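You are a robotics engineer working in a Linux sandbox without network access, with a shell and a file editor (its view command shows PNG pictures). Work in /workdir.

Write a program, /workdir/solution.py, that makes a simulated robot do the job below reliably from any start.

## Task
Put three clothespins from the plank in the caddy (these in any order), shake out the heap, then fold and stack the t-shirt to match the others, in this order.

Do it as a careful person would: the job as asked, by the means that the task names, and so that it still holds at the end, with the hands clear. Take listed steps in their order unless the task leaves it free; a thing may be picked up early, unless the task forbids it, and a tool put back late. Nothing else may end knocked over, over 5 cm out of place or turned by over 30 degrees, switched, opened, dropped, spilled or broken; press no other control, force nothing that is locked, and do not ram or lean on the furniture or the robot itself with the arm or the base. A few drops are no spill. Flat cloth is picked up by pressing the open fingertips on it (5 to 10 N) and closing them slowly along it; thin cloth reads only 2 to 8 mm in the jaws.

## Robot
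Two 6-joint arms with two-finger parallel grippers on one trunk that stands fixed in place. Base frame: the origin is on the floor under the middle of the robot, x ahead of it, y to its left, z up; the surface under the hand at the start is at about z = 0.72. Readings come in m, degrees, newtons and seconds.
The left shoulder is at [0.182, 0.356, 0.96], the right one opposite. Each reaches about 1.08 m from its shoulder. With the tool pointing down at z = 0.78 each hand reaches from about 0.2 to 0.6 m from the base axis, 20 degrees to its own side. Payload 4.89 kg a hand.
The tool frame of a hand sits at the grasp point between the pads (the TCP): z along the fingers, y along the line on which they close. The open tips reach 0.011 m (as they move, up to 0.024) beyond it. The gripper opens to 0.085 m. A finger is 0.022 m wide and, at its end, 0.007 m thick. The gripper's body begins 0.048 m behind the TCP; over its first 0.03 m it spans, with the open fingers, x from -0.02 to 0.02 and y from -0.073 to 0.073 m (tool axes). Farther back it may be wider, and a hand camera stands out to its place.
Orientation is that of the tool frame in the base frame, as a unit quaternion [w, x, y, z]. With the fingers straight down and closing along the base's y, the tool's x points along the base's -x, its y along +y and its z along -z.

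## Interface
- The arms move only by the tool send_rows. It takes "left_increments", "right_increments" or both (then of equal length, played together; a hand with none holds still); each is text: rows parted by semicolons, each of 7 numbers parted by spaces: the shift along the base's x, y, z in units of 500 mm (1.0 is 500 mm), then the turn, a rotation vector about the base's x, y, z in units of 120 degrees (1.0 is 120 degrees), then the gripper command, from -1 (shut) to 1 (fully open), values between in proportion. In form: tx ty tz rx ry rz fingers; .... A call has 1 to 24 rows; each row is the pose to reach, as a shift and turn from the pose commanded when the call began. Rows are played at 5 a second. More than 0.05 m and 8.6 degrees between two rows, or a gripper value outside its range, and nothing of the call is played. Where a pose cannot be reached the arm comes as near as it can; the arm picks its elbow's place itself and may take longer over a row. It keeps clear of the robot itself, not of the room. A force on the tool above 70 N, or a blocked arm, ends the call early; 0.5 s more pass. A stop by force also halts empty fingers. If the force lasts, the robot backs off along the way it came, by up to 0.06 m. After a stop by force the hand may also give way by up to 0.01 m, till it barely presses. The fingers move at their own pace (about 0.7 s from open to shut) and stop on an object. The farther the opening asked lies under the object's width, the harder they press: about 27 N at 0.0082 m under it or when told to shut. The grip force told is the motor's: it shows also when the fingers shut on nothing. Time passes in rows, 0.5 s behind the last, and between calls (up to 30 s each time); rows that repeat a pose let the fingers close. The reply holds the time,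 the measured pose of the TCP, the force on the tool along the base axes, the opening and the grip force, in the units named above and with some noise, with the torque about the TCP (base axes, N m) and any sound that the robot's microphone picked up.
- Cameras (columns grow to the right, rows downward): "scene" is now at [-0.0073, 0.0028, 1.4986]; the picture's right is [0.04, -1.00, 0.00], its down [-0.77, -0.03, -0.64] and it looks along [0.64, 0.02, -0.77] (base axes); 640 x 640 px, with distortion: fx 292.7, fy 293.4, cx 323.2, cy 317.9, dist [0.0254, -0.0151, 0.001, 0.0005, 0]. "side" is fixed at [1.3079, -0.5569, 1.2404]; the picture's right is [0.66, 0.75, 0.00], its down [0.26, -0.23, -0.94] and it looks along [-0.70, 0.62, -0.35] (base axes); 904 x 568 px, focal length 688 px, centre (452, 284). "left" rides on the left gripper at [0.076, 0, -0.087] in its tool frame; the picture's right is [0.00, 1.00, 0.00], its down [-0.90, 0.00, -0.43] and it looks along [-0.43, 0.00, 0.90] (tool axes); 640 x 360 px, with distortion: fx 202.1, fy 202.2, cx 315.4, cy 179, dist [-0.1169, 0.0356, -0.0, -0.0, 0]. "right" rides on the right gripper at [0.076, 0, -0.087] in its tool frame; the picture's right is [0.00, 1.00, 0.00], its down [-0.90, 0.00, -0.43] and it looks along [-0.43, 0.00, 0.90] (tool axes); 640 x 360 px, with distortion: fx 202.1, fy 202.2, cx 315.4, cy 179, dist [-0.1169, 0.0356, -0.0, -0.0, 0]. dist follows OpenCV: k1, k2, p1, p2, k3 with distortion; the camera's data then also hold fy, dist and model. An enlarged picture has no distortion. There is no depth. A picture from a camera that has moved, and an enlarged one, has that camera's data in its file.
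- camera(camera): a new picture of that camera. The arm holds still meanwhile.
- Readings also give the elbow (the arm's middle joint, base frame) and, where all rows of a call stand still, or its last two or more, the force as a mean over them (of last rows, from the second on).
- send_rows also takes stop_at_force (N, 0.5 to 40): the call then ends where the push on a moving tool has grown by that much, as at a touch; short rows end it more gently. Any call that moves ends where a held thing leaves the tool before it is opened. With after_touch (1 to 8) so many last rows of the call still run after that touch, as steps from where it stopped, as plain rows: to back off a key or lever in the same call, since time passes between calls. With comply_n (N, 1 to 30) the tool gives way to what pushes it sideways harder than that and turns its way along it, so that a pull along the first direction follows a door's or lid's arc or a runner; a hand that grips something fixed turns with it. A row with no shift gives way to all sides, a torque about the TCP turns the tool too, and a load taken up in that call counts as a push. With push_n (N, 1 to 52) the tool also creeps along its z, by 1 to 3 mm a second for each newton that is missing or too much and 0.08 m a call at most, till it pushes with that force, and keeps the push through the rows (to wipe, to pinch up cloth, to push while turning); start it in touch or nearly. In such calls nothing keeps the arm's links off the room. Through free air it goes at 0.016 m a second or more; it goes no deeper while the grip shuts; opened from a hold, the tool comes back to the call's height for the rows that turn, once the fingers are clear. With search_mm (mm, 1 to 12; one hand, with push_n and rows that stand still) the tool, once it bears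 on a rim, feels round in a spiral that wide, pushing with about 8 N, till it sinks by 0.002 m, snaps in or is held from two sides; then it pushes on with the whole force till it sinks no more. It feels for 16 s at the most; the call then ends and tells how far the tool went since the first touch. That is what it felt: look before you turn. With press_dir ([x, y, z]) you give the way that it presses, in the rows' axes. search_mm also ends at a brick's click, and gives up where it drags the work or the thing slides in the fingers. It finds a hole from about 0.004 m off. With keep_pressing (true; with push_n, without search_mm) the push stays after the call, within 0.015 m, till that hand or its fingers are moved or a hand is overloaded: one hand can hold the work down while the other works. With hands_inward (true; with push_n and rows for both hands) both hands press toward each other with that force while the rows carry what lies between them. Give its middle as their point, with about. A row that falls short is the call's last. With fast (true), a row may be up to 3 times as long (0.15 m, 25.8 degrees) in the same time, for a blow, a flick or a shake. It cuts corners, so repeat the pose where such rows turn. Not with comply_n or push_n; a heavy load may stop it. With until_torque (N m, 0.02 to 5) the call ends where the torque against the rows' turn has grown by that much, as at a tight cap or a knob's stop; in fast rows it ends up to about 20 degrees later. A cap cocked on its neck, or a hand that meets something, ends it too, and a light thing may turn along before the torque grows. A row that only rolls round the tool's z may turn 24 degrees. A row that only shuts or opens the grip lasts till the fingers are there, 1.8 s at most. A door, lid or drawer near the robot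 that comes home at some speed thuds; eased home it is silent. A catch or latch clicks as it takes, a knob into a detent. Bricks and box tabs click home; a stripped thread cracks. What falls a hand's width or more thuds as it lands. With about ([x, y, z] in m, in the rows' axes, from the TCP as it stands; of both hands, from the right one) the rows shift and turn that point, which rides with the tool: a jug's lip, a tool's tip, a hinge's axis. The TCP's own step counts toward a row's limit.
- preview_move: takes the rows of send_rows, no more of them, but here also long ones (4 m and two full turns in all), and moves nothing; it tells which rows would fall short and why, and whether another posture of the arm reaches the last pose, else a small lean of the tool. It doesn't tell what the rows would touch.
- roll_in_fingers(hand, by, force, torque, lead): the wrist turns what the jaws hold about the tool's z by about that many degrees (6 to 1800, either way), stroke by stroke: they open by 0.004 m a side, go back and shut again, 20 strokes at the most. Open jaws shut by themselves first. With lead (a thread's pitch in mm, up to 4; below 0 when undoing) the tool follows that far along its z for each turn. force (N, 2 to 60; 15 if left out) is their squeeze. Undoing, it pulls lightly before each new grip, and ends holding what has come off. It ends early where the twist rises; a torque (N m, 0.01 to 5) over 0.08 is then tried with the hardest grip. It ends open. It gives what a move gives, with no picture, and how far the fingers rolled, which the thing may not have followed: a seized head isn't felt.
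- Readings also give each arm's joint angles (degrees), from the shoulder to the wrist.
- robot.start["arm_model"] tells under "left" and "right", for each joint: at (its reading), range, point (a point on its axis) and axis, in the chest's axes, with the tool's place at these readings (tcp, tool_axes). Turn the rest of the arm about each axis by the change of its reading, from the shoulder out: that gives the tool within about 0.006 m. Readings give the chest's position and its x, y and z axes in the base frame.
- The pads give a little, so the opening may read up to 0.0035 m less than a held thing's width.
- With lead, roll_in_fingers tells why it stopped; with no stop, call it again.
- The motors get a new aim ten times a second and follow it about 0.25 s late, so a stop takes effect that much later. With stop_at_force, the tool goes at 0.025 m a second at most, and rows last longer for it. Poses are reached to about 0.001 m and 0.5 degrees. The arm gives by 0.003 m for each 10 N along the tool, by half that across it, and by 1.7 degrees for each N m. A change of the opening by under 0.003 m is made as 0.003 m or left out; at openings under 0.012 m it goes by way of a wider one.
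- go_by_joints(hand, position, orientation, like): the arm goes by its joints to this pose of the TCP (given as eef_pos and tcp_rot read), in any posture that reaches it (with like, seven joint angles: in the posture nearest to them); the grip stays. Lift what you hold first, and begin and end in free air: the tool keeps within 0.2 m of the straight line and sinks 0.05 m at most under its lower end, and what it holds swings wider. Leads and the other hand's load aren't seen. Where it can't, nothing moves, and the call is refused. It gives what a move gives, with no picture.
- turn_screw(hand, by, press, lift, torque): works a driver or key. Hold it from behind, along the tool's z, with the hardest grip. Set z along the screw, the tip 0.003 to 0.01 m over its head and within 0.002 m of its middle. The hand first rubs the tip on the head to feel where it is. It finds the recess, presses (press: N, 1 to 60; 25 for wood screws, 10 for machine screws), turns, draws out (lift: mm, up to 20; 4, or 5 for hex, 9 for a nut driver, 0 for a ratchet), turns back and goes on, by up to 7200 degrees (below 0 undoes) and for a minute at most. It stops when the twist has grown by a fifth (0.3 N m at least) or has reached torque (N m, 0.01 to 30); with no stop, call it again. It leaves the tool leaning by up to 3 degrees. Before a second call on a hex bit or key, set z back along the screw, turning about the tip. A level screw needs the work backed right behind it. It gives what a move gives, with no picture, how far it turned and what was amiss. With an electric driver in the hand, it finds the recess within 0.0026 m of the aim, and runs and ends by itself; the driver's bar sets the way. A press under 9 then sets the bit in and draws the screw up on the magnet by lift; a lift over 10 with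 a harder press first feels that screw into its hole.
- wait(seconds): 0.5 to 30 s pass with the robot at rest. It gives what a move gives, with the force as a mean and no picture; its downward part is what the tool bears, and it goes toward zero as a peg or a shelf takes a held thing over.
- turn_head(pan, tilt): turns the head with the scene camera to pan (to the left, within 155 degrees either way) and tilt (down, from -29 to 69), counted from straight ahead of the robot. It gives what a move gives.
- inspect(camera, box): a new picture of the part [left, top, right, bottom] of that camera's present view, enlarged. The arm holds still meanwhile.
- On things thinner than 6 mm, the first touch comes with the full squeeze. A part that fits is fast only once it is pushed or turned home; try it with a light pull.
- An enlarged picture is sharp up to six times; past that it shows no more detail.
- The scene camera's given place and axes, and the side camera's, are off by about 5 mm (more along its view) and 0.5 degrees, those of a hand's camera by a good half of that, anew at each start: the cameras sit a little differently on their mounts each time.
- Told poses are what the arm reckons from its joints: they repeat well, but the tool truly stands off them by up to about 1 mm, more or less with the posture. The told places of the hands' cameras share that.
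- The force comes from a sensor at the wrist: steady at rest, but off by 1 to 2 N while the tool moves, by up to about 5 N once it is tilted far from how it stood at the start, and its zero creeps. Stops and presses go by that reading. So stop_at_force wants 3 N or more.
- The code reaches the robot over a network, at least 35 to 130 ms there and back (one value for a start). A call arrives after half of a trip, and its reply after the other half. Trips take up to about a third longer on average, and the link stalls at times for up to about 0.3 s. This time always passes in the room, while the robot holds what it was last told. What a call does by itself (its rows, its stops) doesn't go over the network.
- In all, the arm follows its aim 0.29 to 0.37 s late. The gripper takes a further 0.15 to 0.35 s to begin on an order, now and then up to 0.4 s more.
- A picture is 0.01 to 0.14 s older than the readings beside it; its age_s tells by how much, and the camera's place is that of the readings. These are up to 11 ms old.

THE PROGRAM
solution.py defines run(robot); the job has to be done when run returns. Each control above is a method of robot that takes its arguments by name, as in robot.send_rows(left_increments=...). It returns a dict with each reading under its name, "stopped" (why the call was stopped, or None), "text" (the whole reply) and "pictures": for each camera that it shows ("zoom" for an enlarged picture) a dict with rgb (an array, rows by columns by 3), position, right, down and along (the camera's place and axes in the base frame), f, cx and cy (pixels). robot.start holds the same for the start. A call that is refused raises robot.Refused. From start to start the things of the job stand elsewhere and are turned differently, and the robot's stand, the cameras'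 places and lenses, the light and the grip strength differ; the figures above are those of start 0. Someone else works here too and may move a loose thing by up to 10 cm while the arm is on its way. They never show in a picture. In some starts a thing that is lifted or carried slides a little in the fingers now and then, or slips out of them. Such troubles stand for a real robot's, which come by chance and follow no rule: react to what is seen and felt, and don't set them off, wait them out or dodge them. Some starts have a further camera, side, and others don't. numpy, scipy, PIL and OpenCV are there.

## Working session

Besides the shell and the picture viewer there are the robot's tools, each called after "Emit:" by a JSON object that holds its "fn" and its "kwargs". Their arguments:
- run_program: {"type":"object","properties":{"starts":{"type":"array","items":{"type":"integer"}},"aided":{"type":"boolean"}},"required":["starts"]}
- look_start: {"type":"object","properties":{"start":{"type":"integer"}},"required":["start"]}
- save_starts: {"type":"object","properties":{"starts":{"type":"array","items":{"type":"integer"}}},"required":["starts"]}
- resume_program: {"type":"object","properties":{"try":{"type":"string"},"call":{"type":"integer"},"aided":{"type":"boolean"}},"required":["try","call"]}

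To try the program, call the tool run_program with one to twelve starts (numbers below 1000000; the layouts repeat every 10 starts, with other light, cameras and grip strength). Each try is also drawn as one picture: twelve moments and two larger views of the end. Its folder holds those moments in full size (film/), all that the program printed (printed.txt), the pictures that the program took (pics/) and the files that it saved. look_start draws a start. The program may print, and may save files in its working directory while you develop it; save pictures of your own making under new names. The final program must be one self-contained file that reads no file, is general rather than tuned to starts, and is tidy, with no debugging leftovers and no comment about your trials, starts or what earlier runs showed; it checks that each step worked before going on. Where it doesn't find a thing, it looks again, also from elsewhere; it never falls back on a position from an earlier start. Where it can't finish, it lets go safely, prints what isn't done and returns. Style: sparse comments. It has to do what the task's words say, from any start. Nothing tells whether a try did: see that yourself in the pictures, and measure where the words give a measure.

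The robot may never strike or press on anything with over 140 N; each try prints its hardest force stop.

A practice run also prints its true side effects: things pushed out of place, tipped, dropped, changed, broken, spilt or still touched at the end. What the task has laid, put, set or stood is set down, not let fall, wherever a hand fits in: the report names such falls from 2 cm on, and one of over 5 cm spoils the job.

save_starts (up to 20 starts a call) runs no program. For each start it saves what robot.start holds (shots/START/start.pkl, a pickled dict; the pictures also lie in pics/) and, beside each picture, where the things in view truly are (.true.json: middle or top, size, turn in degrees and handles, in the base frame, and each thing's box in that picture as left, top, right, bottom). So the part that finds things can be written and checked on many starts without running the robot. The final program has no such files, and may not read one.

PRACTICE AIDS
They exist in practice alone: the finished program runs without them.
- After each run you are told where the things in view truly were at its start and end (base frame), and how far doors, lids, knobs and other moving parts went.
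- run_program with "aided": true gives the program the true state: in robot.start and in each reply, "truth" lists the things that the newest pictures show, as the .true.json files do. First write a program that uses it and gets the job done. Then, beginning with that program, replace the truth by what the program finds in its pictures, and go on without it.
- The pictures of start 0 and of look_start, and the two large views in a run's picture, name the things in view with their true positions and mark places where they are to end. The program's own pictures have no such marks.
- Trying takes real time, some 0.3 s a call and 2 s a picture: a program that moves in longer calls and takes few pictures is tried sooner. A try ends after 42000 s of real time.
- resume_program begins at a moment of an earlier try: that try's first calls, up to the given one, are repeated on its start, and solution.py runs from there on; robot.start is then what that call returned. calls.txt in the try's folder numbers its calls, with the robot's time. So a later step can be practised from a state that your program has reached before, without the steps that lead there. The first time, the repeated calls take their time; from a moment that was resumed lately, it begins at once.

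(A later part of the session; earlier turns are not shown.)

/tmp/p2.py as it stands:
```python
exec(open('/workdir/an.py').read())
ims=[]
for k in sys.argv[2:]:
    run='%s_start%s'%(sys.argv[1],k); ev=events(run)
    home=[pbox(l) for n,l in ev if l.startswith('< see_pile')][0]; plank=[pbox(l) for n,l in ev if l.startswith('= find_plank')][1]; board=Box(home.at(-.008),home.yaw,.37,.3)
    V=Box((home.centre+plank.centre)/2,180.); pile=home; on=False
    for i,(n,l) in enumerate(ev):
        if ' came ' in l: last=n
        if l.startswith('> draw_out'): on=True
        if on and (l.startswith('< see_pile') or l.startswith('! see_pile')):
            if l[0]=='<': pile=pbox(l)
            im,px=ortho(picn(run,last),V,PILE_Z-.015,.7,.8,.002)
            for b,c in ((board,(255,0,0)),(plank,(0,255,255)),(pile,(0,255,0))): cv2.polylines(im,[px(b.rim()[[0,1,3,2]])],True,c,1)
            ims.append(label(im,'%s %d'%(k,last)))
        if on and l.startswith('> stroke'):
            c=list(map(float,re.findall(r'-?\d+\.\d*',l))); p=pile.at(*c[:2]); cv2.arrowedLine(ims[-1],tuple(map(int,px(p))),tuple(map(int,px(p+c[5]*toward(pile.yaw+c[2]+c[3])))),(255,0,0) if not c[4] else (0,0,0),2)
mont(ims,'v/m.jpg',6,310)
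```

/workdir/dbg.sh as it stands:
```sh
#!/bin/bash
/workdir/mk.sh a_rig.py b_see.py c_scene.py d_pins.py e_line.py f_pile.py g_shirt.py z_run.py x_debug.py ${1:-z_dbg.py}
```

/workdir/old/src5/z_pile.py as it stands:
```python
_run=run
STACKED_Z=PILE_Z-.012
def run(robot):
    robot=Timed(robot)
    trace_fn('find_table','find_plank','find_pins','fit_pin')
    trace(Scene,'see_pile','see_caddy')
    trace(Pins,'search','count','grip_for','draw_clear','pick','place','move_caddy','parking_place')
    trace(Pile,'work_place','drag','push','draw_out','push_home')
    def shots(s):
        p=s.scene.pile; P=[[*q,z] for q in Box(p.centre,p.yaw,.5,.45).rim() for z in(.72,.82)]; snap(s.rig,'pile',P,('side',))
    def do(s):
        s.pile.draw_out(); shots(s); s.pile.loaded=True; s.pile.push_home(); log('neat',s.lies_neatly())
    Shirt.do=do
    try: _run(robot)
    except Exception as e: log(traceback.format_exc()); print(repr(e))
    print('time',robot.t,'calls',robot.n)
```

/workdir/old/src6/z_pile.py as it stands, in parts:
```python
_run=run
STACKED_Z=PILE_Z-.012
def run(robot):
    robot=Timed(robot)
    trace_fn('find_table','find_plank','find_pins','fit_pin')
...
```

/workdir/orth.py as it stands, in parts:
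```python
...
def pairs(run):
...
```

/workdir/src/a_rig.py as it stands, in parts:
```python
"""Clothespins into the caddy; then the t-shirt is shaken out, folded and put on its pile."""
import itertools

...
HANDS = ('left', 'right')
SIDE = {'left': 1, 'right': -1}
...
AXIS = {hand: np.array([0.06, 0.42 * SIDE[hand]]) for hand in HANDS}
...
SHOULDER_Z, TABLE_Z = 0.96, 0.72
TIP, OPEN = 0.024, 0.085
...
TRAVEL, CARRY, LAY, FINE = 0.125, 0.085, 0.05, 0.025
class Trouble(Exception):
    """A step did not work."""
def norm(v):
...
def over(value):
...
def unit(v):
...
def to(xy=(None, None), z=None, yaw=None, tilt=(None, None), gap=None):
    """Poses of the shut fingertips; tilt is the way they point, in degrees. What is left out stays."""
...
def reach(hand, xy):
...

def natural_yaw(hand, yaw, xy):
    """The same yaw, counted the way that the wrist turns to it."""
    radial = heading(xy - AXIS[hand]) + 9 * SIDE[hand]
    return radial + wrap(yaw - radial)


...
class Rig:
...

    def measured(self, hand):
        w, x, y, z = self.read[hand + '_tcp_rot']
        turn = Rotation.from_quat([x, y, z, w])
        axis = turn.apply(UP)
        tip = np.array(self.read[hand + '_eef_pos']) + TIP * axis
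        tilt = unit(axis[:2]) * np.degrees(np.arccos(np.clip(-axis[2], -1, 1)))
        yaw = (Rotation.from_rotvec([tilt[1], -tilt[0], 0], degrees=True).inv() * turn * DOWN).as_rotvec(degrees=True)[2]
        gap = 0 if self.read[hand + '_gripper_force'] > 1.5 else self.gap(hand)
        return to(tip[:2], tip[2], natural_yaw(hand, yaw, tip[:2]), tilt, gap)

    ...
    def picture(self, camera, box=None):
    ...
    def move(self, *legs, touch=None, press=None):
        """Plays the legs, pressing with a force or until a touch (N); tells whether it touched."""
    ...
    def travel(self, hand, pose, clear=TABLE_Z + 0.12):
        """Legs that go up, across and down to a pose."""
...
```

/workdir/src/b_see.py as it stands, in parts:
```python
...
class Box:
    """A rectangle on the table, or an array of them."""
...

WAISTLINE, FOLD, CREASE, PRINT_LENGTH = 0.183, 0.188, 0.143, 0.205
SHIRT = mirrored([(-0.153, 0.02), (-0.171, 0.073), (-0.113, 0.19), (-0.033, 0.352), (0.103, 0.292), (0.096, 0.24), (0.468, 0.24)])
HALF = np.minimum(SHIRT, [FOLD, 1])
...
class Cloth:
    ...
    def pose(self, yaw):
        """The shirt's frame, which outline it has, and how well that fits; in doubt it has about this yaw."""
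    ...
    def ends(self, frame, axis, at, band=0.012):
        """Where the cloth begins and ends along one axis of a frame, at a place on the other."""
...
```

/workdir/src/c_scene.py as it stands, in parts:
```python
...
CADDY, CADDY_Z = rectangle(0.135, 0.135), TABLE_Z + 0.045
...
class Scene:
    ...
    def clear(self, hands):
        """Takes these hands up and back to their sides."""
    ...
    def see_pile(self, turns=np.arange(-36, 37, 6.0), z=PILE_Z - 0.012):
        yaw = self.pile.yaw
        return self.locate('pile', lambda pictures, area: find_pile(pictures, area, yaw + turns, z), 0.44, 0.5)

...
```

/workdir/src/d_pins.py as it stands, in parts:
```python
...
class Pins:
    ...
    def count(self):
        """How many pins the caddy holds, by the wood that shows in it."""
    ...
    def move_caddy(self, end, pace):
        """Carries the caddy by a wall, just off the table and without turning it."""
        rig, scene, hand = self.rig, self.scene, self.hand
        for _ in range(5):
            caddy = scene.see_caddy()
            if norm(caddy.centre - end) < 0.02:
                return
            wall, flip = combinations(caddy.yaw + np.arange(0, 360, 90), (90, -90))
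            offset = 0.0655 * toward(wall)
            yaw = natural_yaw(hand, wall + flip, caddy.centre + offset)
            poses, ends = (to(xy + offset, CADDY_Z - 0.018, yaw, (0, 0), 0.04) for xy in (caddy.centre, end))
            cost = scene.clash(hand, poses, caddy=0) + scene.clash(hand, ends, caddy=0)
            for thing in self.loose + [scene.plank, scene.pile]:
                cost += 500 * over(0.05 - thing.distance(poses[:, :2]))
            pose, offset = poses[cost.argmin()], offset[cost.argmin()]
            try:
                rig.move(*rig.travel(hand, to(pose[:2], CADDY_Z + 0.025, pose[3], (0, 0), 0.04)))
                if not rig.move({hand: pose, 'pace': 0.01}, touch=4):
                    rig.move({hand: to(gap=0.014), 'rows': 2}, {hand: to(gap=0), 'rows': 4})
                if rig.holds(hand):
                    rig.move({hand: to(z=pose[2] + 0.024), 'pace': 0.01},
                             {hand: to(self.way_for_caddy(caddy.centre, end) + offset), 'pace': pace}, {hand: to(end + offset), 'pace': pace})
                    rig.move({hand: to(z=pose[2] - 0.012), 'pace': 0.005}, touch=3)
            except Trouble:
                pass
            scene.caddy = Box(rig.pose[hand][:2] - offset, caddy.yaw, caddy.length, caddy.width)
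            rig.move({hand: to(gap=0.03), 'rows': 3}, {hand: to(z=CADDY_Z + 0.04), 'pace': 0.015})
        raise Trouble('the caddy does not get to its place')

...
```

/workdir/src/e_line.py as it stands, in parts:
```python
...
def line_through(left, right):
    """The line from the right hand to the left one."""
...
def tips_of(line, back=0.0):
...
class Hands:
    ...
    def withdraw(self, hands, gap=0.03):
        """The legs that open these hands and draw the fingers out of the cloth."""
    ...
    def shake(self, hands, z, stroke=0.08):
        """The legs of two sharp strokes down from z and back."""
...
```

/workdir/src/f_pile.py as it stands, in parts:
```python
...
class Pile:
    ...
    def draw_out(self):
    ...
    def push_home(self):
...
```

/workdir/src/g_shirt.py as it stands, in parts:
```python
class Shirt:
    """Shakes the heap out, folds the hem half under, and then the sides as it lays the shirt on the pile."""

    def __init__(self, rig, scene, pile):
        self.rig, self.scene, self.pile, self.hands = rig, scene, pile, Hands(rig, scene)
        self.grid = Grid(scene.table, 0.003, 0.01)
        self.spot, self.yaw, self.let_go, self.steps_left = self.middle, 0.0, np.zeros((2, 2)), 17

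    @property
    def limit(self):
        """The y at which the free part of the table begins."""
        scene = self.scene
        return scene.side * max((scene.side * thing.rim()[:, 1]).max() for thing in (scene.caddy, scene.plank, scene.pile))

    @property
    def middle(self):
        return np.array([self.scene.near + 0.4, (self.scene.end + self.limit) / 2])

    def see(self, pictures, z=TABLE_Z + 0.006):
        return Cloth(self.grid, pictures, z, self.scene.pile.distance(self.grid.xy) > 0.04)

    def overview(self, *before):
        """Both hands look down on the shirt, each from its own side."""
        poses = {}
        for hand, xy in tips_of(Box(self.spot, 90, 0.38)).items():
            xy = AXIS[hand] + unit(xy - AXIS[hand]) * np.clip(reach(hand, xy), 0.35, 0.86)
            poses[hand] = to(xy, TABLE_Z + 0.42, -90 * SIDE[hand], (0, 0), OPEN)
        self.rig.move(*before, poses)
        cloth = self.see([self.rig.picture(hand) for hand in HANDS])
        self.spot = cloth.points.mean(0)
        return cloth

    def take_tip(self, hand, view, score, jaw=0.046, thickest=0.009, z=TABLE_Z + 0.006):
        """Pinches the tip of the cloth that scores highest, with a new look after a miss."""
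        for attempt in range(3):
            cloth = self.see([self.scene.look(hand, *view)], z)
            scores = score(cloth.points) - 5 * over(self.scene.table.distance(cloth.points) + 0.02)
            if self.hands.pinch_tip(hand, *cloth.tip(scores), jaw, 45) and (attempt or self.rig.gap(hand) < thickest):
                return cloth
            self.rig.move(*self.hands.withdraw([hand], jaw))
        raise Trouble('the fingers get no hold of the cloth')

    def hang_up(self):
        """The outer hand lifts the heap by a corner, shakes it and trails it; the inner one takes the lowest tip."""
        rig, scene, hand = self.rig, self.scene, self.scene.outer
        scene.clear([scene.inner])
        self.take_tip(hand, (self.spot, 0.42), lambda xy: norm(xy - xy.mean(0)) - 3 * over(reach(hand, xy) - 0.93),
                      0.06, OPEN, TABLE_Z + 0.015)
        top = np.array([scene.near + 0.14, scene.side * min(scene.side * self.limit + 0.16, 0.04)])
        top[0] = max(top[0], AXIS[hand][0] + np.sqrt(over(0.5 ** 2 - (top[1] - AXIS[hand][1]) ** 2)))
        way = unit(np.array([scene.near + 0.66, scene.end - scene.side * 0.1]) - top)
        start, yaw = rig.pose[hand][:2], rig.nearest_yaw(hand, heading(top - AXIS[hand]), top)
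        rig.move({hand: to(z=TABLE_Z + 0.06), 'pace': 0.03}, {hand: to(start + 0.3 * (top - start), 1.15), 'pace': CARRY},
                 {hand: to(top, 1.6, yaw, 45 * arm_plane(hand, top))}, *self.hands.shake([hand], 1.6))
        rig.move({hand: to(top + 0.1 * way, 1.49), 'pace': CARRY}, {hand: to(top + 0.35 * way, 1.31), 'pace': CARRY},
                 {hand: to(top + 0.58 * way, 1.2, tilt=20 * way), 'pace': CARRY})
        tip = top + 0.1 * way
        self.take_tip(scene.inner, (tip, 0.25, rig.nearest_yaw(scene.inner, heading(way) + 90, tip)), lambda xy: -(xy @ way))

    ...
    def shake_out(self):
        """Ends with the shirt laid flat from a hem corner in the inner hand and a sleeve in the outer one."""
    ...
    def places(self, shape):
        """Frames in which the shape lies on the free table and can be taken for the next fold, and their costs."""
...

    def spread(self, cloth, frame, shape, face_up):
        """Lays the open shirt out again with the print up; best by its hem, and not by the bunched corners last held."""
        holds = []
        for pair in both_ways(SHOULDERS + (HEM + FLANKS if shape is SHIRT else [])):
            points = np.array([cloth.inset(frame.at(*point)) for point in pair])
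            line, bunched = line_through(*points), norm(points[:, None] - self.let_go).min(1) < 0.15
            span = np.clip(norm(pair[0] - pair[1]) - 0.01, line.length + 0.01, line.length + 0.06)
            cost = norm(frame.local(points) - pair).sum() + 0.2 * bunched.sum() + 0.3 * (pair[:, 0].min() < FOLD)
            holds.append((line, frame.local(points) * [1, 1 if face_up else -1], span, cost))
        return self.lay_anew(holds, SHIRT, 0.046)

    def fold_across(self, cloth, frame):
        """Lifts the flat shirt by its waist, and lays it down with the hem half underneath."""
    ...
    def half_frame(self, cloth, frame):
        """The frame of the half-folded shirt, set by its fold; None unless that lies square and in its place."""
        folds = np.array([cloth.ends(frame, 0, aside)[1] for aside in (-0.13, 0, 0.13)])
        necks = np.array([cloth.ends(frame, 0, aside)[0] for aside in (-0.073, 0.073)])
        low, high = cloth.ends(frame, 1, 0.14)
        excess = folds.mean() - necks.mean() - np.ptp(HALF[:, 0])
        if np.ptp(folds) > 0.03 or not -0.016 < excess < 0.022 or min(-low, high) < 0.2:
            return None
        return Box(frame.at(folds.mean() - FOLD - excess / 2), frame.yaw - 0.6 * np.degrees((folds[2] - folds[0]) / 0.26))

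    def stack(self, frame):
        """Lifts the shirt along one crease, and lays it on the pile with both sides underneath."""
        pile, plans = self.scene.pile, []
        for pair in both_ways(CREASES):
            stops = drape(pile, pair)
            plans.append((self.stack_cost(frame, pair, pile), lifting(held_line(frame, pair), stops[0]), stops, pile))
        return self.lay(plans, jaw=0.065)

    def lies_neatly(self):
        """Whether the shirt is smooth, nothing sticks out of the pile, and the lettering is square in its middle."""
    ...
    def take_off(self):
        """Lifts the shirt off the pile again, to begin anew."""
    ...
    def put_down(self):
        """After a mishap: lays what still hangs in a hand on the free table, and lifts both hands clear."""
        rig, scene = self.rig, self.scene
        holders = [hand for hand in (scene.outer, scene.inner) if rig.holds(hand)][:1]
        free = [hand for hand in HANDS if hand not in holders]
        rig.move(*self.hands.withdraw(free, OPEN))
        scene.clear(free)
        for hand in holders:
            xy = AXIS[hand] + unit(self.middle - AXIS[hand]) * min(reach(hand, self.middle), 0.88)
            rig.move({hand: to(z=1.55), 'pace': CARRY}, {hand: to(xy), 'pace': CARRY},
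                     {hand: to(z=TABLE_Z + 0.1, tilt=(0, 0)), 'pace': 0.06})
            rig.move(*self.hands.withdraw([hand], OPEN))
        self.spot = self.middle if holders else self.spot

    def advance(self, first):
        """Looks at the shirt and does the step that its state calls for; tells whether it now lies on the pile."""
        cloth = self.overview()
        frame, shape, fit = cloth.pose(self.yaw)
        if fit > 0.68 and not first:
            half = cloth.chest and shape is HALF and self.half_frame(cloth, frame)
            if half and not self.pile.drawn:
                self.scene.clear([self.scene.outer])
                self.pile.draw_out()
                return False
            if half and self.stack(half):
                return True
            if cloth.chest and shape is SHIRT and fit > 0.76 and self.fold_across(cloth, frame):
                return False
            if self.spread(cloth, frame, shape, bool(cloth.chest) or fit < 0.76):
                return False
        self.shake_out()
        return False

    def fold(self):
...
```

```bash
cd /workdir && python - <<'E'
def sub(p,*pairs):
    s=open(p).read()
    for a,b in zip(pairs[::2],pairs[1::2]):
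        assert s.count(a)==1,(p,a,s.count(a)); s=s.replace(a,b)
    open(p,'w').write(s)
sub('src/c_scene.py',"yaw + turns, z), 0.44, 0.5)","yaw + turns, z), 0.44, 0.38)")
sub('src/b_see.py',"PRINT_LENGTH = 0.183,","PRINT_LENGTH = 0.179,")
sub('src/g_shirt.py',
"np.zeros((2, 2)), 17","np.zeros((1, 2)), 13",
"""        rig, scene, hand = self.rig, self.scene, self.scene.outer
        scene.clear([scene.inner])
        self.take_tip(hand, (self.spot, 0.42), lambda xy: norm(xy - xy.mean(0)) - 3 * over(reach(hand, xy) - 0.93),
                      0.06, OPEN, TABLE_Z + 0.015)
""","""        rig, scene, hand = self.rig, self.scene, self.scene.outer

        def outermost(xy):
            return norm(xy - xy.mean(0)) - 3 * over(reach(hand, xy) - 0.93) - over(0.15 - self.from_last_hold(xy))

        scene.clear([scene.inner])
        self.take_tip(hand, (self.spot, 0.42), outermost, 0.06, OPEN, TABLE_Z + 0.015)
""",
"""    def see(self, pictures""","""    def from_last_hold(self, xy):
        return norm(xy[:, None] - self.let_go).min(1)

    def see(self, pictures""",
"""    def spread(self, cloth, frame, shape, face_up):
        \"\"\"Lays the open shirt out again with the print up; best by its hem, and not by the bunched corners last held.\"\"\"
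        holds = []
""","""    def spread(self, cloth, frame, shape, fit):
        \"\"\"Lays the open shirt out again with the print up; best by its hem, and not by the bunched corners last held.\"\"\"
        holds, face_up = [], cloth.chest or cloth.inked > 0.002
""",
"line, bunched = line_through(*points), norm(points[:, None] - self.let_go).min(1) < 0.15",
"line, bunched = line_through(*points), (self.from_last_hold(points) < 0.15) * (fit < 0.8)",
"""        if np.ptp(folds) > 0.03 or not -0.016 < excess < 0.022 or min(-low, high) < 0.2:""",
"""        if np.ptp(folds) > 0.03 or not -0.016 < excess < 0.022 or necks.max() > -0.158 or min(-low, high) < 0.2:""",
"""    def stack(self, frame):
        \"\"\"Lifts the shirt along one crease, and lays it on the pile with both sides underneath.\"\"\"
        pile, plans = self.scene.pile, []
""","""    def stack(self, frame, chest):
        \"\"\"Lifts the shirt along one crease, and lays it on the pile with both sides underneath.\"\"\"
        if not self.pile.drawn:
            self.scene.clear([self.scene.outer])
            self.pile.draw_out()
            again = self.overview().chest
            if not again or norm(again.centre - chest.centre) > 0.012:
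                raise Trouble('the shirt has moved')
        pile, plans = self.scene.pile, []
""",
"""        for hand in holders:
            xy = AXIS[hand] + unit(self.middle - AXIS[hand]) * min(reach(hand, self.middle), 0.88)
            rig.move({hand: to(z=1.55), 'pace': CARRY}, {hand: to(xy), 'pace': CARRY},
                     {hand: to(z=TABLE_Z + 0.1, tilt=(0, 0)), 'pace': 0.06})
            rig.move(*self.hands.withdraw([hand], OPEN))
        self.spot = self.middle if holders else self.spot
""","""        for hand in holders:
            far, near = (nearest_in_reach(hand, self.middle + [ahead, 0], 0.88) for ahead in (0.18, -0.2))
            rig.move({hand: to(z=1.55), 'pace': CARRY}, {hand: to(far), 'pace': CARRY}, *self.hands.shake([hand], 1.55),
                     {hand: to(z=TABLE_Z + 0.38, tilt=(0, 0)), 'pace': 0.06}, {hand: to(near, TABLE_Z + 0.06), 'pace': LAY})
            rig.move(*self.hands.withdraw([hand], OPEN))
            self.spot, self.let_go = (far + near) / 2, near[None]
""",
"""            xy = AXIS[hand] + unit(xy - AXIS[hand]) * np.clip(reach(hand, xy), 0.35, 0.86)
            poses[hand] = to(xy, TABLE_Z""","""            poses[hand] = to(nearest_in_reach(hand, xy, 0.86), TABLE_Z""",
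)
s=open('src/g_shirt.py').read()
a=s.index("        if fit > 0.68 and not first:"); b=s.index("        self.shake_out()\n        return False")
s=s[:a]+"""        if fit > 0.68 and not first:
            half = shape is HALF and self.half_frame(cloth, frame)
            if half and self.stack(half, cloth.chest):
                return True
            if cloth.chest and shape is SHIRT and fit > 0.76 and self.fold_across(cloth, frame):
                return False
            shoulders_free = shape is SHIRT or cloth.ends(frame, 0, 0)[1] > FOLD + 0.012
            if shoulders_free and self.spread(cloth, frame, shape, fit):
                return False
"""+s[b:]
open('src/g_shirt.py','w').write(s)
sub('src/a_rig.py',"def natural_yaw(","""def nearest_in_reach(hand, xy, most):
    return AXIS[hand] + unit(xy - AXIS[hand]) * np.clip(reach(hand, xy), 0.35, most)


def natural_yaw(""")
E
sed -n '/def take_off/,$p' src/g_shirt.py; (python /tmp/pp.py 1 0 8 5 4 3 6 > /tmp/pp1.txt &) ; grep -n "stack\|advance" /workdir/runs/026_start119/log.txt | head -30
```

```text
    def take_off(self):
        """Lifts the shirt off the pile again, to begin anew."""
        hand, xy = self.scene.inner, self.scene.pile.at(-0.06)
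        if not any(self.hands.pinch({hand: to(xy, yaw=heading(xy - AXIS[hand]), tilt=(0, 0))}, 0.06) for _ in range(3)):
            raise Trouble('the shirt lies untidily on the pile')
        self.pile.loaded = False
        self.put_down()

    def put_down(self):
        """After a mishap: lays what still hangs in a hand on the free table, and lifts both hands clear."""
        rig, scene = self.rig, self.scene
        holders = [hand for hand in (scene.outer, scene.inner) if rig.holds(hand)][:1]
        free = [hand for hand in HANDS if hand not in holders]
        rig.move(*self.hands.withdraw(free, OPEN))
        scene.clear(free)
        for hand in holders:
            far, near = (nearest_in_reach(hand, self.middle + [ahead, 0], 0.88) for ahead in (0.18, -0.2))
            rig.move({hand: to(z=1.55), 'pace': CARRY}, {hand: to(far), 'pace': CARRY}, *self.hands.shake([hand], 1.55),
                     {hand: to(z=TABLE_Z + 0.38, tilt=(0, 0)), 'pace': 0.06}, {hand: to(near, TABLE_Z + 0.06), 'pace': LAY})
            rig.move(*self.hands.withdraw([hand], OPEN))
            self.spot, self.let_go = (far + near) / 2, near[None]

    def advance(self, first):
        """Looks at the shirt and does the step that its state calls for; tells whether it now lies on the pile."""
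        cloth = self.overview()
        frame, shape, fit = cloth.pose(self.yaw)
        if fit > 0.68 and not first:
            half = shape is HALF and self.half_frame(cloth, frame)
            if half and self.stack(half, cloth.chest):
                return True
            if cloth.chest and shape is SHIRT and fit > 0.76 and self.fold_across(cloth, frame):
                return False
            shoulders_free = shape is SHIRT or cloth.ends(frame, 0, 0)[1] > FOLD + 0.012
            if shoulders_free and self.spread(cloth, frame, shape, fit):
                return False
        self.shake_out()
        return False

    def fold(self):
        for step in range(self.steps_left):
            self.steps_left -= 1
            try:
                if self.advance(step == 0):
                    return self.scene.clear([self.scene.outer])
            except Trouble:
                self.put_down()
        raise Trouble('the shirt does not come to lie as it should')

    def do(self):
        while True:
            self.fold()
            self.pile.loaded = True
            neat = self.lies_neatly()
            self.pile.push_home()
            if neat:
                return
            if self.steps_left < 8:
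                raise Trouble('the shirt lies untidily on the pile')
            self.take_off()


116:> advance (True) 
183:< advance False
184:> advance (False) 
207:< advance False
208:> advance (False) 
247:< advance False
248:> advance (False) 
272:< advance False
273:> advance (False) 
285:> stack (Box([ 0.483 -0.182] 22.0 0.000 0.000)) 
295:snap 6 stack0
299:snap 7 stack3
303:snap 8 stack5
307:< stack True
308:< advance True
381:> advance (True) 
409:! advance the shirt is not in sight
415:> advance (False) 
443:! advance the shirt is not in sight
449:> advance (False) 
472:! advance stopped in row 6 (right hand): the held thing left the tool; the commanded pose is now the measured one
476:> advance (False) 
499:! advance stopped in row 6 (right hand): the held thing left the tool; the commanded pose is now the measured one
503:> advance (False) 
531:! advance the shirt is not in sight
```

```bash
cd /workdir && python - <<'E'
def sub(p,*pairs):
    s=open(p).read()
    for a,b in zip(pairs[::2],pairs[1::2]):
        assert s.count(a)==1,(p,a,s.count(a)); s=s.replace(a,b)
    open(p,'w').write(s)
s=open('src/g_shirt.py').read()
a=s.index("    def overview("); b=s.index("    def take_tip(")
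s=s[:a]+'''    def overview(self):
        """Both hands look down on the shirt, each from its own side; if it is not there, from other places."""
        for spot in (self.spot, self.middle, self.scene.table.centre):
            self.rig.move({hand: to(nearest_in_reach(hand, xy, 0.86), TABLE_Z + 0.42, -90 * SIDE[hand], (0, 0), OPEN)
                           for hand, xy in tips_of(Box(spot, 90, 0.38)).items()})
            with contextlib.suppress(Trouble):
                cloth = self.see([self.rig.picture(hand) for hand in HANDS])
                self.spot = cloth.points.mean(0)
                return cloth
        raise Trouble('the shirt is not in sight')

'''+s[b:]
a=s.index("    def fold(self):")
s=s[:a]+'''    def fold(self, deadline):
        heaped = True
        while self.rig.time < deadline:
            try:
                if self.advance(heaped):
                    return self.scene.clear([self.scene.outer])
            except Trouble:
                self.put_down()
            heaped = False
        raise Trouble('the shirt does not come to lie as it should')

    def do(self):
        deadline = self.rig.time + PATIENCE
        while True:
            self.fold(deadline)
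            self.pile.loaded = True
            neat = self.lies_neatly()
            self.pile.push_home()
            if neat:
                return
            if self.rig.time > deadline - PATIENCE / 3:
                raise Trouble('the shirt lies untidily on the pile')
            self.take_off()


'''
s=s.replace("def advance(self, first)","def advance(self, heaped)").replace("0.68 and not first","0.68 and not heaped")
s=s.replace("self.spot, self.yaw, self.let_go, self.steps_left = self.middle, 0.0, np.zeros((1, 2)), 13","self.spot, self.yaw, self.let_go = self.middle, 0.0, np.zeros((1, 2))")
s="PATIENCE = 600\n\n\n"+s
open('src/g_shirt.py','w').write(s)
sub('src/a_rig.py',"import itertools","import contextlib\nimport itertools","""    def measured(self, hand):""","""    @property
    def time(self):
        return self.read['time_s']

    def measured(self, hand):""")
sub('src/d_pins.py',"""            try:
                rig.move(*rig.travel(hand, to(pose[:2], CADDY_Z + 0.025""","""            with contextlib.suppress(Trouble):
                rig.move(*rig.travel(hand, to(pose[:2], CADDY_Z + 0.025""","""            except Trouble:
                pass
""","")
E
grep -n "overview(" src/*.py; grep -n "time_s" mock.py; cat /tmp/pp1.txt; ./dbg.sh; sed -i 's/^CAP=330/CAP=9999/' src/z_dbg.py; ./dbg.sh; time python mock4.py 0 3
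```

```text
src/g_shirt.py:28:    def overview(self):
src/g_shirt.py:226:            again = self.overview().chest
src/g_shirt.py:270:        cloth = self.overview()
src/z_res.py:20:        cloth=T.overview(); log(robot.truth); frame,shape,fit=cloth.pose(); half=T.half_frame(cloth,frame)
44:        s.st['time_s']+=n*.2+.7
0 home (0.08 0.26) D(0.02 0.16 17) (0.02 -0.01 18) (-0.04 0.05 31) (-0.07 -0.01 40) (-0.10 -0.06 44) E26/27 | (-0.03 0.09 30) (0.09 0.21 20) (0.07 0.24 2) (0.07 0.26 1)
8 home (0.06 0.30) D(-0.05 0.20 16) (-0.01 0.07 36) (-0.04 0.09 47) (-0.12 -0.03 46) E28/26 | (-0.16 0.07 18) (0.01 0.12 10) (0.05 0.29 -3) (0.06 0.29 0)
5 home (0.08 0.25) D(0.01 0.13 12) (-0.03 -0.02 10) (-0.10 0.05 38) (-0.13 -0.01 49) E23/22 | (0.01 0.07 39) (0.09 0.13 22) (0.07 0.19 7) (0.08 0.22 -1) (0.08 0.24 0)
0
0
start 0
        call 36 fold_across {'clear': ((0.034), 1, 6, 13)}
        call 37 fold_across {'clear': ((0.027), 1, 6, 4)}
        call 128 fold_across {'clear': ((0.034), 1, 6, 13)}
        call 129 fold_across {'clear': ((0.027), 1, 6, 4)}
Not done: folding and stacking the shirt (the shirt lies untidily on the pile)
time 453.3999999999997 calls 292
start 3
        call 67 push {'mast left': (0.08)}
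        call 68 push {'mast left': (0.08)}
        call 147 push {'mast left': (0.07)}
        call 148 push {'mast left': (0.07)}
        call 149 push {'mast left': (0.06), 'clear': ((0.03), 6, 1, 3)}
        call 150 push {'mast left': (0.07), 'clear': ((0.031), 6, 1, 1)}
        call 234 push {'mast left': (0.08)}
        call 235 push {'mast left': (0.08)}
        call 236 push {'mast left': (0.07)}
        call 237 push {'mast left': (0.07)}
Not done: folding and stacking the shirt (the shirt lies untidily on the pile)
time 615.6999999999998 calls 395
real	1m34.317s
user	1m28.950s
sys	0m4.546s
```

```bash
cd /workdir && ./dbg.sh z_pile.py && python -c "import solution"
```

```text
(no output)
```

Emit:
{"fn": "run_program", "kwargs": {"starts": [118,120,108,100,50,58,115,55,104,113,116,101], "aided": true}}

```text
start 118: the program ran to its end; ended at 296 s after 143 calls; force stops 0; side effects: none; picture: runs/027_start118/film.png
truly, at the start (base frame, m): clothespin middle [1.018, 0.379, 0.729], turned -94.0 degrees; peg tub top [0.458, 0.45, 0.724], turned -15.0 degrees; clothespin middle [0.862, 0.458, 0.742], turned 105.0 degrees; clothespin middle [0.888, 0.24, 0.728], turned -157.0 degrees; orange t-shirt middle [0.693, -0.237, 0.764], its own corners (two of the hem, then the upper outer ends) [[0.788, -0.236, 0.724], [0.681, -0.256, 0.722], [0.783, -0.115, 0.732], [0.757, -0.302, 0.721]], the middle of its top edge [0.586, -0.198, 0.724], 12% lying open; caddy middle [0.458, 0.45, 0.742], turned -15.0 degrees; plank middle [0.834, 0.417, 0.727], turned 84.0 degrees
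truly, at the end (base frame, m): clothespin middle [0.426, 0.454, 0.732], turned -105.0 degrees; peg tub top [0.455, 0.45, 0.724], turned -15.0 degrees; clothespin middle [0.486, 0.442, 0.732], turned -103.0 degrees; clothespin middle [0.459, 0.462, 0.733], turned 76.0 degrees; orange t-shirt middle [0.693, -0.237, 0.764], its own corners (two of the hem, then the upper outer ends) [[0.788, -0.236, 0.724], [0.681, -0.256, 0.722], [0.783, -0.115, 0.732], [0.757, -0.302, 0.721]], the middle of its top edge [0.586, -0.198, 0.724], 12% lying open
The pins are in the caddy and the shirt is on its pile.
time 295.9 calls 143

start 120: the program ran to its end; ended at 341 s after 152 calls; force stops 0; side effects: none; picture: runs/027_start120/film.png
truly, at the start (base frame, m): clothespin middle [0.734, 0.301, 0.728], turned -76.0 degrees; peg tub top [0.521, 0.262, 0.724], turned -140.0 degrees; clothespin middle [0.834, 0.469, 0.742], turned -104.0 degrees; clothespin middle [0.934, 0.444, 0.742], turned 33.0 degrees; orange t-shirt middle [0.668, -0.204, 0.764], its own corners (two of the hem, then the upper outer ends) [[0.751, -0.159, 0.724], [0.666, -0.226, 0.722], [0.692, -0.054, 0.732], [0.755, -0.232, 0.721]], the middle of its top edge [0.554, -0.218, 0.724], 12% lying open; plank middle [0.855, 0.42, 0.727], turned 90.0 degrees; caddy middle [0.521, 0.262, 0.742], turned -140.0 degrees
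truly, at the end (base frame, m): clothespin middle [0.492, 0.288, 0.732], turned 40.0 degrees; peg tub top [0.511, 0.263, 0.724], turned -140.0 degrees; clothespin middle [0.53, 0.24, 0.732], turned 39.0 degrees; clothespin middle [0.509, 0.262, 0.732], turned -140.0 degrees; orange t-shirt middle [0.668, -0.204, 0.764], its own corners (two of the hem, then the upper outer ends) [[0.751, -0.159, 0.724], [0.666, -0.226, 0.722], [0.692, -0.054, 0.732], [0.755, -0.232, 0.721]], the middle of its top edge [0.554, -0.218, 0.724], 12% lying open
The pins are in the caddy and the shirt is on its pile.
time 340.5 calls 152

start 108: the program ran to its end; ended at 316 s after 147 calls; force stops 0; side effects: none; picture: runs/027_start108/film.png
truly, at the start (base frame, m): clothespin middle [1.018, 0.379, 0.729], turned -94.0 degrees; peg tub top [0.458, 0.45, 0.724], turned -15.0 degrees; clothespin middle [0.862, 0.458, 0.742], turned 105.0 degrees; clothespin middle [0.888, 0.24, 0.728], turned -157.0 degrees; orange t-shirt middle [0.693, -0.237, 0.764], its own corners (two of the hem, then the upper outer ends) [[0.788, -0.236, 0.724], [0.681, -0.256, 0.722], [0.783, -0.115, 0.732], [0.757, -0.302, 0.721]], the middle of its top edge [0.586, -0.198, 0.724], 12% lying open; caddy middle [0.458, 0.45, 0.742], turned -15.0 degrees; plank middle [0.834, 0.417, 0.727], turned 84.0 degrees
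truly, at the end (base frame, m): clothespin middle [0.429, 0.45, 0.732], turned -107.0 degrees; peg tub top [0.456, 0.443, 0.724], turned -15.0 degrees; clothespin middle [0.489, 0.439, 0.732], turned -103.0 degrees; clothespin middle [0.459, 0.446, 0.733], turned 75.0 degrees; orange t-shirt middle [0.693, -0.237, 0.764], its own corners (two of the hem, then the upper outer ends) [[0.788, -0.236, 0.724], [0.681, -0.256, 0.722], [0.783, -0.115, 0.732], [0.757, -0.302, 0.721]], the middle of its top edge [0.586, -0.198, 0.724], 12% lying open
The pins are in the caddy and the shirt is on its pile.
time 315.7 calls 147

start 100: the program ran to its end; ended at 312 s after 146 calls; force stops 0; side effects: none; picture: runs/027_start100/film.png
truly, at the start (base frame, m): clothespin middle [0.734, 0.301, 0.728], turned -76.0 degrees; peg tub top [0.521, 0.262, 0.724], turned -140.0 degrees; clothespin middle [0.834, 0.469, 0.742], turned -104.0 degrees; clothespin middle [0.934, 0.444, 0.742], turned 33.0 degrees; orange t-shirt middle [0.668, -0.204, 0.764], its own corners (two of the hem, then the upper outer ends) [[0.751, -0.159, 0.724], [0.666, -0.226, 0.722], [0.692, -0.054, 0.732], [0.755, -0.232, 0.721]], the middle of its top edge [0.554, -0.218, 0.724], 12% lying open; caddy middle [0.521, 0.262, 0.742], turned -140.0 degrees
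truly, at the end (base frame, m): clothespin middle [0.502, 0.284, 0.732], turned 40.0 degrees; peg tub top [0.518, 0.261, 0.724], turned -140.0 degrees; clothespin middle [0.54, 0.235, 0.732], turned 40.0 degrees; clothespin middle [0.521, 0.259, 0.732], turned -140.0 degrees; orange t-shirt middle [0.668, -0.204, 0.764], its own corners (two of the hem, then the upper outer ends) [[0.751, -0.159, 0.724], [0.666, -0.226, 0.722], [0.692, -0.054, 0.732], [0.755, -0.232, 0.721]], the middle of its top edge [0.554, -0.218, 0.724], 12% lying open
The pins are in the caddy and the shirt is on its pile.
time 312.1 calls 146

start 50: the program ran to its end; ended at 313 s after 149 calls; force stops 0; side effects: none; picture: runs/027_start50/film.png
truly, at the start (base frame, m): clothespin middle [0.734, 0.301, 0.728], turned -76.0 degrees; peg tub top [0.521, 0.262, 0.724], turned -140.0 degrees; clothespin middle [0.834, 0.469, 0.742], turned -104.0 degrees; clothespin middle [0.934, 0.444, 0.742], turned 33.0 degrees; orange t-shirt middle [0.668, -0.204, 0.764], its own corners (two of the hem, then the upper outer ends) [[0.751, -0.159, 0.724], [0.666, -0.226, 0.722], [0.692, -0.054, 0.732], [0.755, -0.232, 0.721]], the middle of its top edge [0.554, -0.218, 0.724], 12% lying open; caddy middle [0.521, 0.262, 0.742], turned -140.0 degrees; plank middle [0.855, 0.42, 0.727], turned 90.0 degrees
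truly, at the end (base frame, m): clothespin middle [0.502, 0.282, 0.732], turned 40.0 degrees; peg tub top [0.518, 0.26, 0.724], turned -140.0 degrees; clothespin middle [0.539, 0.233, 0.732], turned -140.0 degrees; clothespin middle [0.52, 0.257, 0.732], turned 40.0 degrees; orange t-shirt middle [0.668, -0.204, 0.764], its own corners (two of the hem, then the upper outer ends) [[0.751, -0.159, 0.724], [0.666, -0.226, 0.722], [0.692, -0.054, 0.732], [0.755, -0.232, 0.721]], the middle of its top edge [0.554, -0.218, 0.724], 12% lying open
The pins are in the caddy and the shirt is on its pile.
time 313.3 calls 149

start 58: the program ran to its end; ended at 344 s after 161 calls; force stops 0; side effects: none; picture: runs/027_start58/film.png
truly, at the start (base frame, m): clothespin middle [1.018, 0.379, 0.729], turned -94.0 degrees; peg tub top [0.458, 0.45, 0.724], turned -15.0 degrees; clothespin middle [0.862, 0.458, 0.742], turned 105.0 degrees; clothespin middle [0.888, 0.24, 0.728], turned -157.0 degrees; orange t-shirt middle [0.693, -0.237, 0.764], its own corners (two of the hem, then the upper outer ends) [[0.788, -0.236, 0.724], [0.681, -0.256, 0.722], [0.783, -0.115, 0.732], [0.757, -0.302, 0.721]], the middle of its top edge [0.586, -0.198, 0.724], 12% lying open; caddy middle [0.458, 0.45, 0.742], turned -15.0 degrees
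truly, at the end (base frame, m): clothespin middle [0.423, 0.446, 0.732], turned -104.0 degrees; peg tub top [0.45, 0.443, 0.724], turned -14.0 degrees; clothespin middle [0.483, 0.434, 0.733], turned 75.0 degrees; clothespin middle [0.453, 0.439, 0.732], turned -104.0 degrees; orange t-shirt middle [0.693, -0.237, 0.764], its own corners (two of the hem, then the upper outer ends) [[0.788, -0.236, 0.724], [0.681, -0.256, 0.722], [0.783, -0.115, 0.732], [0.757, -0.302, 0.721]], the middle of its top edge [0.586, -0.198, 0.724], 12% lying open
The pins are in the caddy and the shirt is on its pile.
time 343.7 calls 161

start 115: the program ran to its end; ended at 296 s after 140 calls; force stops 0; side effects: none; picture: runs/027_start115/film.png
truly, at the start (base frame, m): clothespin middle [1.087, 0.194, 0.728], turned 175.0 degrees; peg tub top [0.701, 0.302, 0.737], turned 126.0 degrees; clothespin middle [0.873, 0.238, 0.728], turned -36.0 degrees; clothespin middle [0.88, 0.38, 0.742], turned 89.0 degrees; orange t-shirt middle [0.586, -0.268, 0.764], its own corners (two of the hem, then the upper outer ends) [[0.679, -0.284, 0.724], [0.571, -0.284, 0.722], [0.697, -0.164, 0.732], [0.637, -0.344, 0.721]], the middle of its top edge [0.487, -0.209, 0.724], 12% lying open; caddy middle [0.701, 0.299, 0.755], turned 126.0 degrees; plank middle [0.85, 0.38, 0.727], turned 89.0 degrees
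truly, at the end (base frame, m): clothespin middle [0.691, 0.324, 0.748], turned -150.0 degrees; peg tub top [0.709, 0.301, 0.737], turned 120.0 degrees; clothespin middle [0.725, 0.274, 0.741], turned 30.0 degrees; clothespin middle [0.705, 0.297, 0.745], turned 30.0 degrees; orange t-shirt middle [0.586, -0.268, 0.764], its own corners (two of the hem, then the upper outer ends) [[0.679, -0.284, 0.724], [0.571, -0.284, 0.722], [0.697, -0.164, 0.732], [0.637, -0.344, 0.721]], the middle of its top edge [0.487, -0.209, 0.724], 12% lying open
The pins are in the caddy and the shirt is on its pile.
time 296.1 calls 140

start 55: the program ran to its end; ended at 296 s after 140 calls; force stops 0; side effects: none; picture: runs/027_start55/film.png
truly, at the start (base frame, m): clothespin middle [1.087, 0.194, 0.728], turned 175.0 degrees; peg tub top [0.701, 0.302, 0.737], turned 126.0 degrees; clothespin middle [0.873, 0.238, 0.728], turned -36.0 degrees; clothespin middle [0.88, 0.38, 0.742], turned 89.0 degrees; orange t-shirt middle [0.586, -0.268, 0.764], its own corners (two of the hem, then the upper outer ends) [[0.679, -0.284, 0.724], [0.571, -0.284, 0.722], [0.697, -0.164, 0.732], [0.637, -0.344, 0.721]], the middle of its top edge [0.487, -0.209, 0.724], 12% lying open; caddy middle [0.701, 0.299, 0.755], turned 126.0 degrees
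truly, at the end (base frame, m): clothespin middle [0.684, 0.318, 0.747], turned 23.0 degrees; peg tub top [0.701, 0.301, 0.737], turned 114.0 degrees; clothespin middle [0.709, 0.278, 0.742], turned -156.0 degrees; clothespin middle [0.699, 0.303, 0.745], turned 23.0 degrees; orange t-shirt middle [0.586, -0.268, 0.764], its own corners (two of the hem, then the upper outer ends) [[0.679, -0.284, 0.724], [0.571, -0.284, 0.722], [0.697, -0.164, 0.732], [0.637, -0.344, 0.721]], the middle of its top edge [0.487, -0.209, 0.724], 12% lying open
The pins are in the caddy and the shirt is on its pile.
time 295.6 calls 140

start 104: the program ran to its end; ended at 306 s after 143 calls; force stops 0; side effects: none; picture: runs/027_start104/film.png
truly, at the start (base frame, m): clothespin middle [0.657, 0.379, 0.728], turned 98.0 degrees; peg tub top [0.762, 0.198, 0.734], turned 64.0 degrees; clothespin middle [1.083, 0.337, 0.728], turned 11.0 degrees; clothespin middle [0.89, 0.293, 0.742], turned 86.0 degrees; orange t-shirt middle [0.687, -0.353, 0.764], its own corners (two of the hem, then the upper outer ends) [[0.781, -0.362, 0.724], [0.673, -0.37, 0.722], [0.789, -0.241, 0.732], [0.743, -0.424, 0.721]], the middle of its top edge [0.584, -0.302, 0.724], 12% lying open; caddy middle [0.762, 0.195, 0.753], turned 64.0 degrees; plank middle [0.86, 0.295, 0.727], turned 86.0 degrees; folded orange t-shirt middle [0.925, 0.583, 0.763], turned 91.0 degrees
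truly, at the end (base frame, m): clothespin middle [0.733, 0.211, 0.744], turned 65.0 degrees; peg tub top [0.759, 0.195, 0.734], turned 65.0 degrees; clothespin middle [0.789, 0.185, 0.741], turned -116.0 degrees; clothespin middle [0.759, 0.194, 0.742], turned 65.0 degrees; orange t-shirt middle [0.687, -0.353, 0.764], its own corners (two of the hem, then the upper outer ends) [[0.781, -0.362, 0.724], [0.673, -0.37, 0.722], [0.789, -0.241, 0.732], [0.743, -0.424, 0.721]], the middle of its top edge [0.584, -0.302, 0.724], 12% lying open
The pins are in the caddy and the shirt is on its pile.
time 305.8 calls 143

start 113: the program ran to its end; ended at 293 s after 133 calls; force stops 0; side effects: none; picture: runs/027_start113/film.png
truly, at the start (base frame, m): clothespin middle [0.579, -0.501, 0.742], turned 66.0 degrees; peg tub top [0.655, -0.36, 0.724], turned -108.0 degrees; clothespin middle [0.528, -0.391, 0.728], turned 105.0 degrees; clothespin middle [0.716, -0.582, 0.739], turned -31.0 degrees; orange t-shirt middle [0.785, 0.112, 0.764], its own corners (two of the hem, then the upper outer ends) [[0.697, 0.078, 0.724], [0.789, 0.134, 0.722], [0.744, -0.034, 0.732], [0.702, 0.15, 0.721]], the middle of its top edge [0.9, 0.113, 0.724], 12% lying open; plank middle [0.545, -0.52, 0.727], turned -90.0 degrees; folded orange t-shirt middle [0.508, -0.81, 0.763], turned -87.0 degrees; caddy middle [0.655, -0.36, 0.742], turned -108.0 degrees; folded orange t-shirt middle [0.525, -0.814, 0.743], turned -89.0 degrees; shirt board middle [0.516, -0.813, 0.727], turned -88.0 degrees
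truly, at the end (base frame, m): clothespin middle [0.64, -0.387, 0.732], turned -18.0 degrees; peg tub top [0.653, -0.357, 0.724], turned -108.0 degrees; clothespin middle [0.653, -0.326, 0.732], turned 162.0 degrees; clothespin middle [0.645, -0.356, 0.732], turned 162.0 degrees; orange t-shirt middle [0.785, 0.112, 0.764], its own corners (two of the hem, then the upper outer ends) [[0.697, 0.078, 0.724], [0.789, 0.134, 0.722], [0.744, -0.034, 0.732], [0.702, 0.15, 0.721]], the middle of its top edge [0.9, 0.113, 0.724], 12% lying open
The pins are in the caddy and the shirt is on its pile.
time 292.8 calls 133

start 116: the program ran to its end; ended at 292 s after 138 calls; force stops 0; side effects: none; picture: runs/027_start116/film.png
truly, at the start (base frame, m): clothespin middle [0.311, -0.368, 0.728], turned 148.0 degrees; peg tub top [0.835, -0.808, 0.724], turned 100.0 degrees; clothespin middle [0.326, -0.452, 0.728], turned 164.0 degrees; clothespin middle [0.551, -0.615, 0.742], turned -89.0 degrees; orange t-shirt middle [0.784, 0.017, 0.764], its own corners (two of the hem, then the upper outer ends) [[0.692, 0.039, 0.724], [0.8, 0.032, 0.722], [0.668, -0.08, 0.732], [0.738, 0.095, 0.721]], the middle of its top edge [0.879, -0.048, 0.724], 12% lying open; plank middle [0.581, -0.614, 0.727], turned -89.0 degrees
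truly, at the end (base frame, m): clothespin middle [0.824, -0.764, 0.732], turned -169.0 degrees; peg tub top [0.831, -0.796, 0.724], turned 98.0 degrees; clothespin middle [0.83, -0.823, 0.732], turned 6.0 degrees; clothespin middle [0.828, -0.793, 0.732], turned -170.0 degrees; orange t-shirt middle [0.784, 0.017, 0.764], its own corners (two of the hem, then the upper outer ends) [[0.692, 0.039, 0.724], [0.8, 0.032, 0.722], [0.668, -0.08, 0.732], [0.738, 0.095, 0.721]], the middle of its top edge [0.879, -0.048, 0.724], 12% lying open
The pins are in the caddy and the shirt is on its pile.
time 292.3 calls 138

start 101: the program ran to its end; ended at 327 s after 158 calls; force stops 0; side effects: none; picture: runs/027_start101/film.png
truly, at the start (base frame, m): clothespin middle [0.789, 0.293, 0.742], turned 89.0 degrees; peg tub top [0.489, 0.235, 0.724], turned 23.0 degrees; clothespin middle [0.968, 0.325, 0.728], turned -77.0 degrees; clothespin middle [0.875, 0.389, 0.729], turned 176.0 degrees; orange t-shirt middle [0.589, -0.317, 0.764], its own corners (two of the hem, then the upper outer ends) [[0.677, -0.282, 0.724], [0.585, -0.339, 0.722], [0.628, -0.171, 0.732], [0.673, -0.354, 0.721]], the middle of its top edge [0.474, -0.32, 0.724], 12% lying open; caddy middle [0.489, 0.235, 0.742], turned 23.0 degrees
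truly, at the end (base frame, m): clothespin middle [0.471, 0.261, 0.732], turned 22.0 degrees; peg tub top [0.479, 0.233, 0.724], turned 23.0 degrees; clothespin middle [0.491, 0.204, 0.733], turned -157.0 degrees; clothespin middle [0.483, 0.233, 0.732], turned 23.0 degrees; orange t-shirt middle [0.589, -0.317, 0.764], its own corners (two of the hem, then the upper outer ends) [[0.677, -0.282, 0.724], [0.585, -0.339, 0.722], [0.628, -0.171, 0.732], [0.673, -0.354, 0.721]], the middle of its top edge [0.474, -0.32, 0.724], 12% lying open
The pins are in the caddy and the shirt is on its pile.
time 326.7 calls 158
```

```bash
cd /workdir && python /tmp/tw.py 027; grep -c STOP runs/027*/log.txt; python /tmp/p2.py 027 118 120 108 100 50 58
```

```text
027_start100 tw 0.0132 plank (array([-0.009,  0.001]), 0)  (0.01 0.15 4) (-0.01 0.03 6) (-0.08 0.10 39) (-0.11 0.06 49) (-0.13 -0.01 52)
027_start101 tw 0.0068 plank (array([ 0.003, -0.006]), 0)  (0.01 0.17 -1) (0.05 0.02 19) (-0.03 0.11 41) (-0.05 0.08 53)
027_start104 tw 0.0093 plank (array([ 0.003, -0.003]), 1)  (-0.01 0.17 -1) (0.00 0.04 20) (-0.04 0.14 37) (-0.09 0.02 56) (-0.14 0.04 52)
027_start108 tw 0.0087 plank (array([-0.003, -0.001]), 0)  (-0.01 0.19 22) (0.05 0.08 44) (-0.01 0.14 52) (-0.05 0.02 48) (-0.08 -0.03 56)
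027_start113 tw 0.0055 plank (array([-0.004, -0.006]), 0)  (-0.06 -0.22 -17) (-0.04 -0.18 -29) (0.01 -0.07 -46) (0.13 -0.00 -66)
027_start115 tw 0.0093 plank (array([-0.001, -0.007]), 1)  (0.02 0.17 18) (0.06 0.04 40) (-0.01 0.12 57) (-0.06 -0.02 51) (-0.09 0.01 58)
027_start116 tw 0.0054 plank (array([ 0.001, -0.001]), 1)  (-0.06 -0.20 -15) (0.00 -0.09 -32) (0.06 0.03 -50) (-0.04 0.01 -78) (-0.04 0.03 -76)
027_start118 tw 0.0098 plank (array([-0.001,  0.003]), 0)  (-0.03 0.14 -14) (0.02 0.04 15) (-0.05 0.09 36) (-0.10 -0.02 52)
027_start120 tw 0.0099 plank (array([ 0.031, -0.008]), 0)  (0.02 0.16 6) (0.00 0.04 9) (-0.07 0.11 41) (-0.03 0.10 45) (-0.08 -0.05 44)
027_start50 tw 0.0165 plank (array([-0.006, -0.001]), 1)  (-0.03 0.15 -34) (-0.02 0.02 0) (-0.08 0.09 36) (-0.12 0.00 50) (-0.09 -0.04 53)
027_start55 tw 0.0069 plank (array([0.001, 0.003]), 1)  (0.01 0.17 19) (0.05 0.06 41) (-0.01 0.13 54) (-0.05 0.02 65) (-0.07 -0.01 59)
027_start58 tw 0.0121 plank (array([-0.003, -0.001]), 0)  (-0.01 0.19 14) (0.04 0.13 37) (-0.02 0.19 50) (-0.08 0.16 54) (-0.07 0.09 39) (-0.08 0.07 40) (-0.11 -0.02 55)
runs/027_start100/log.txt:5
runs/027_start101/log.txt:6
runs/027_start104/log.txt:7
runs/027_start108/log.txt:8
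runs/027_start113/log.txt:7
runs/027_start115/log.txt:5
runs/027_start116/log.txt:5
runs/027_start118/log.txt:8
runs/027_start120/log.txt:4
runs/027_start50/log.txt:6
runs/027_start55/log.txt:6
runs/027_start58/log.txt:10
```

View /workdir/v/m.jpg

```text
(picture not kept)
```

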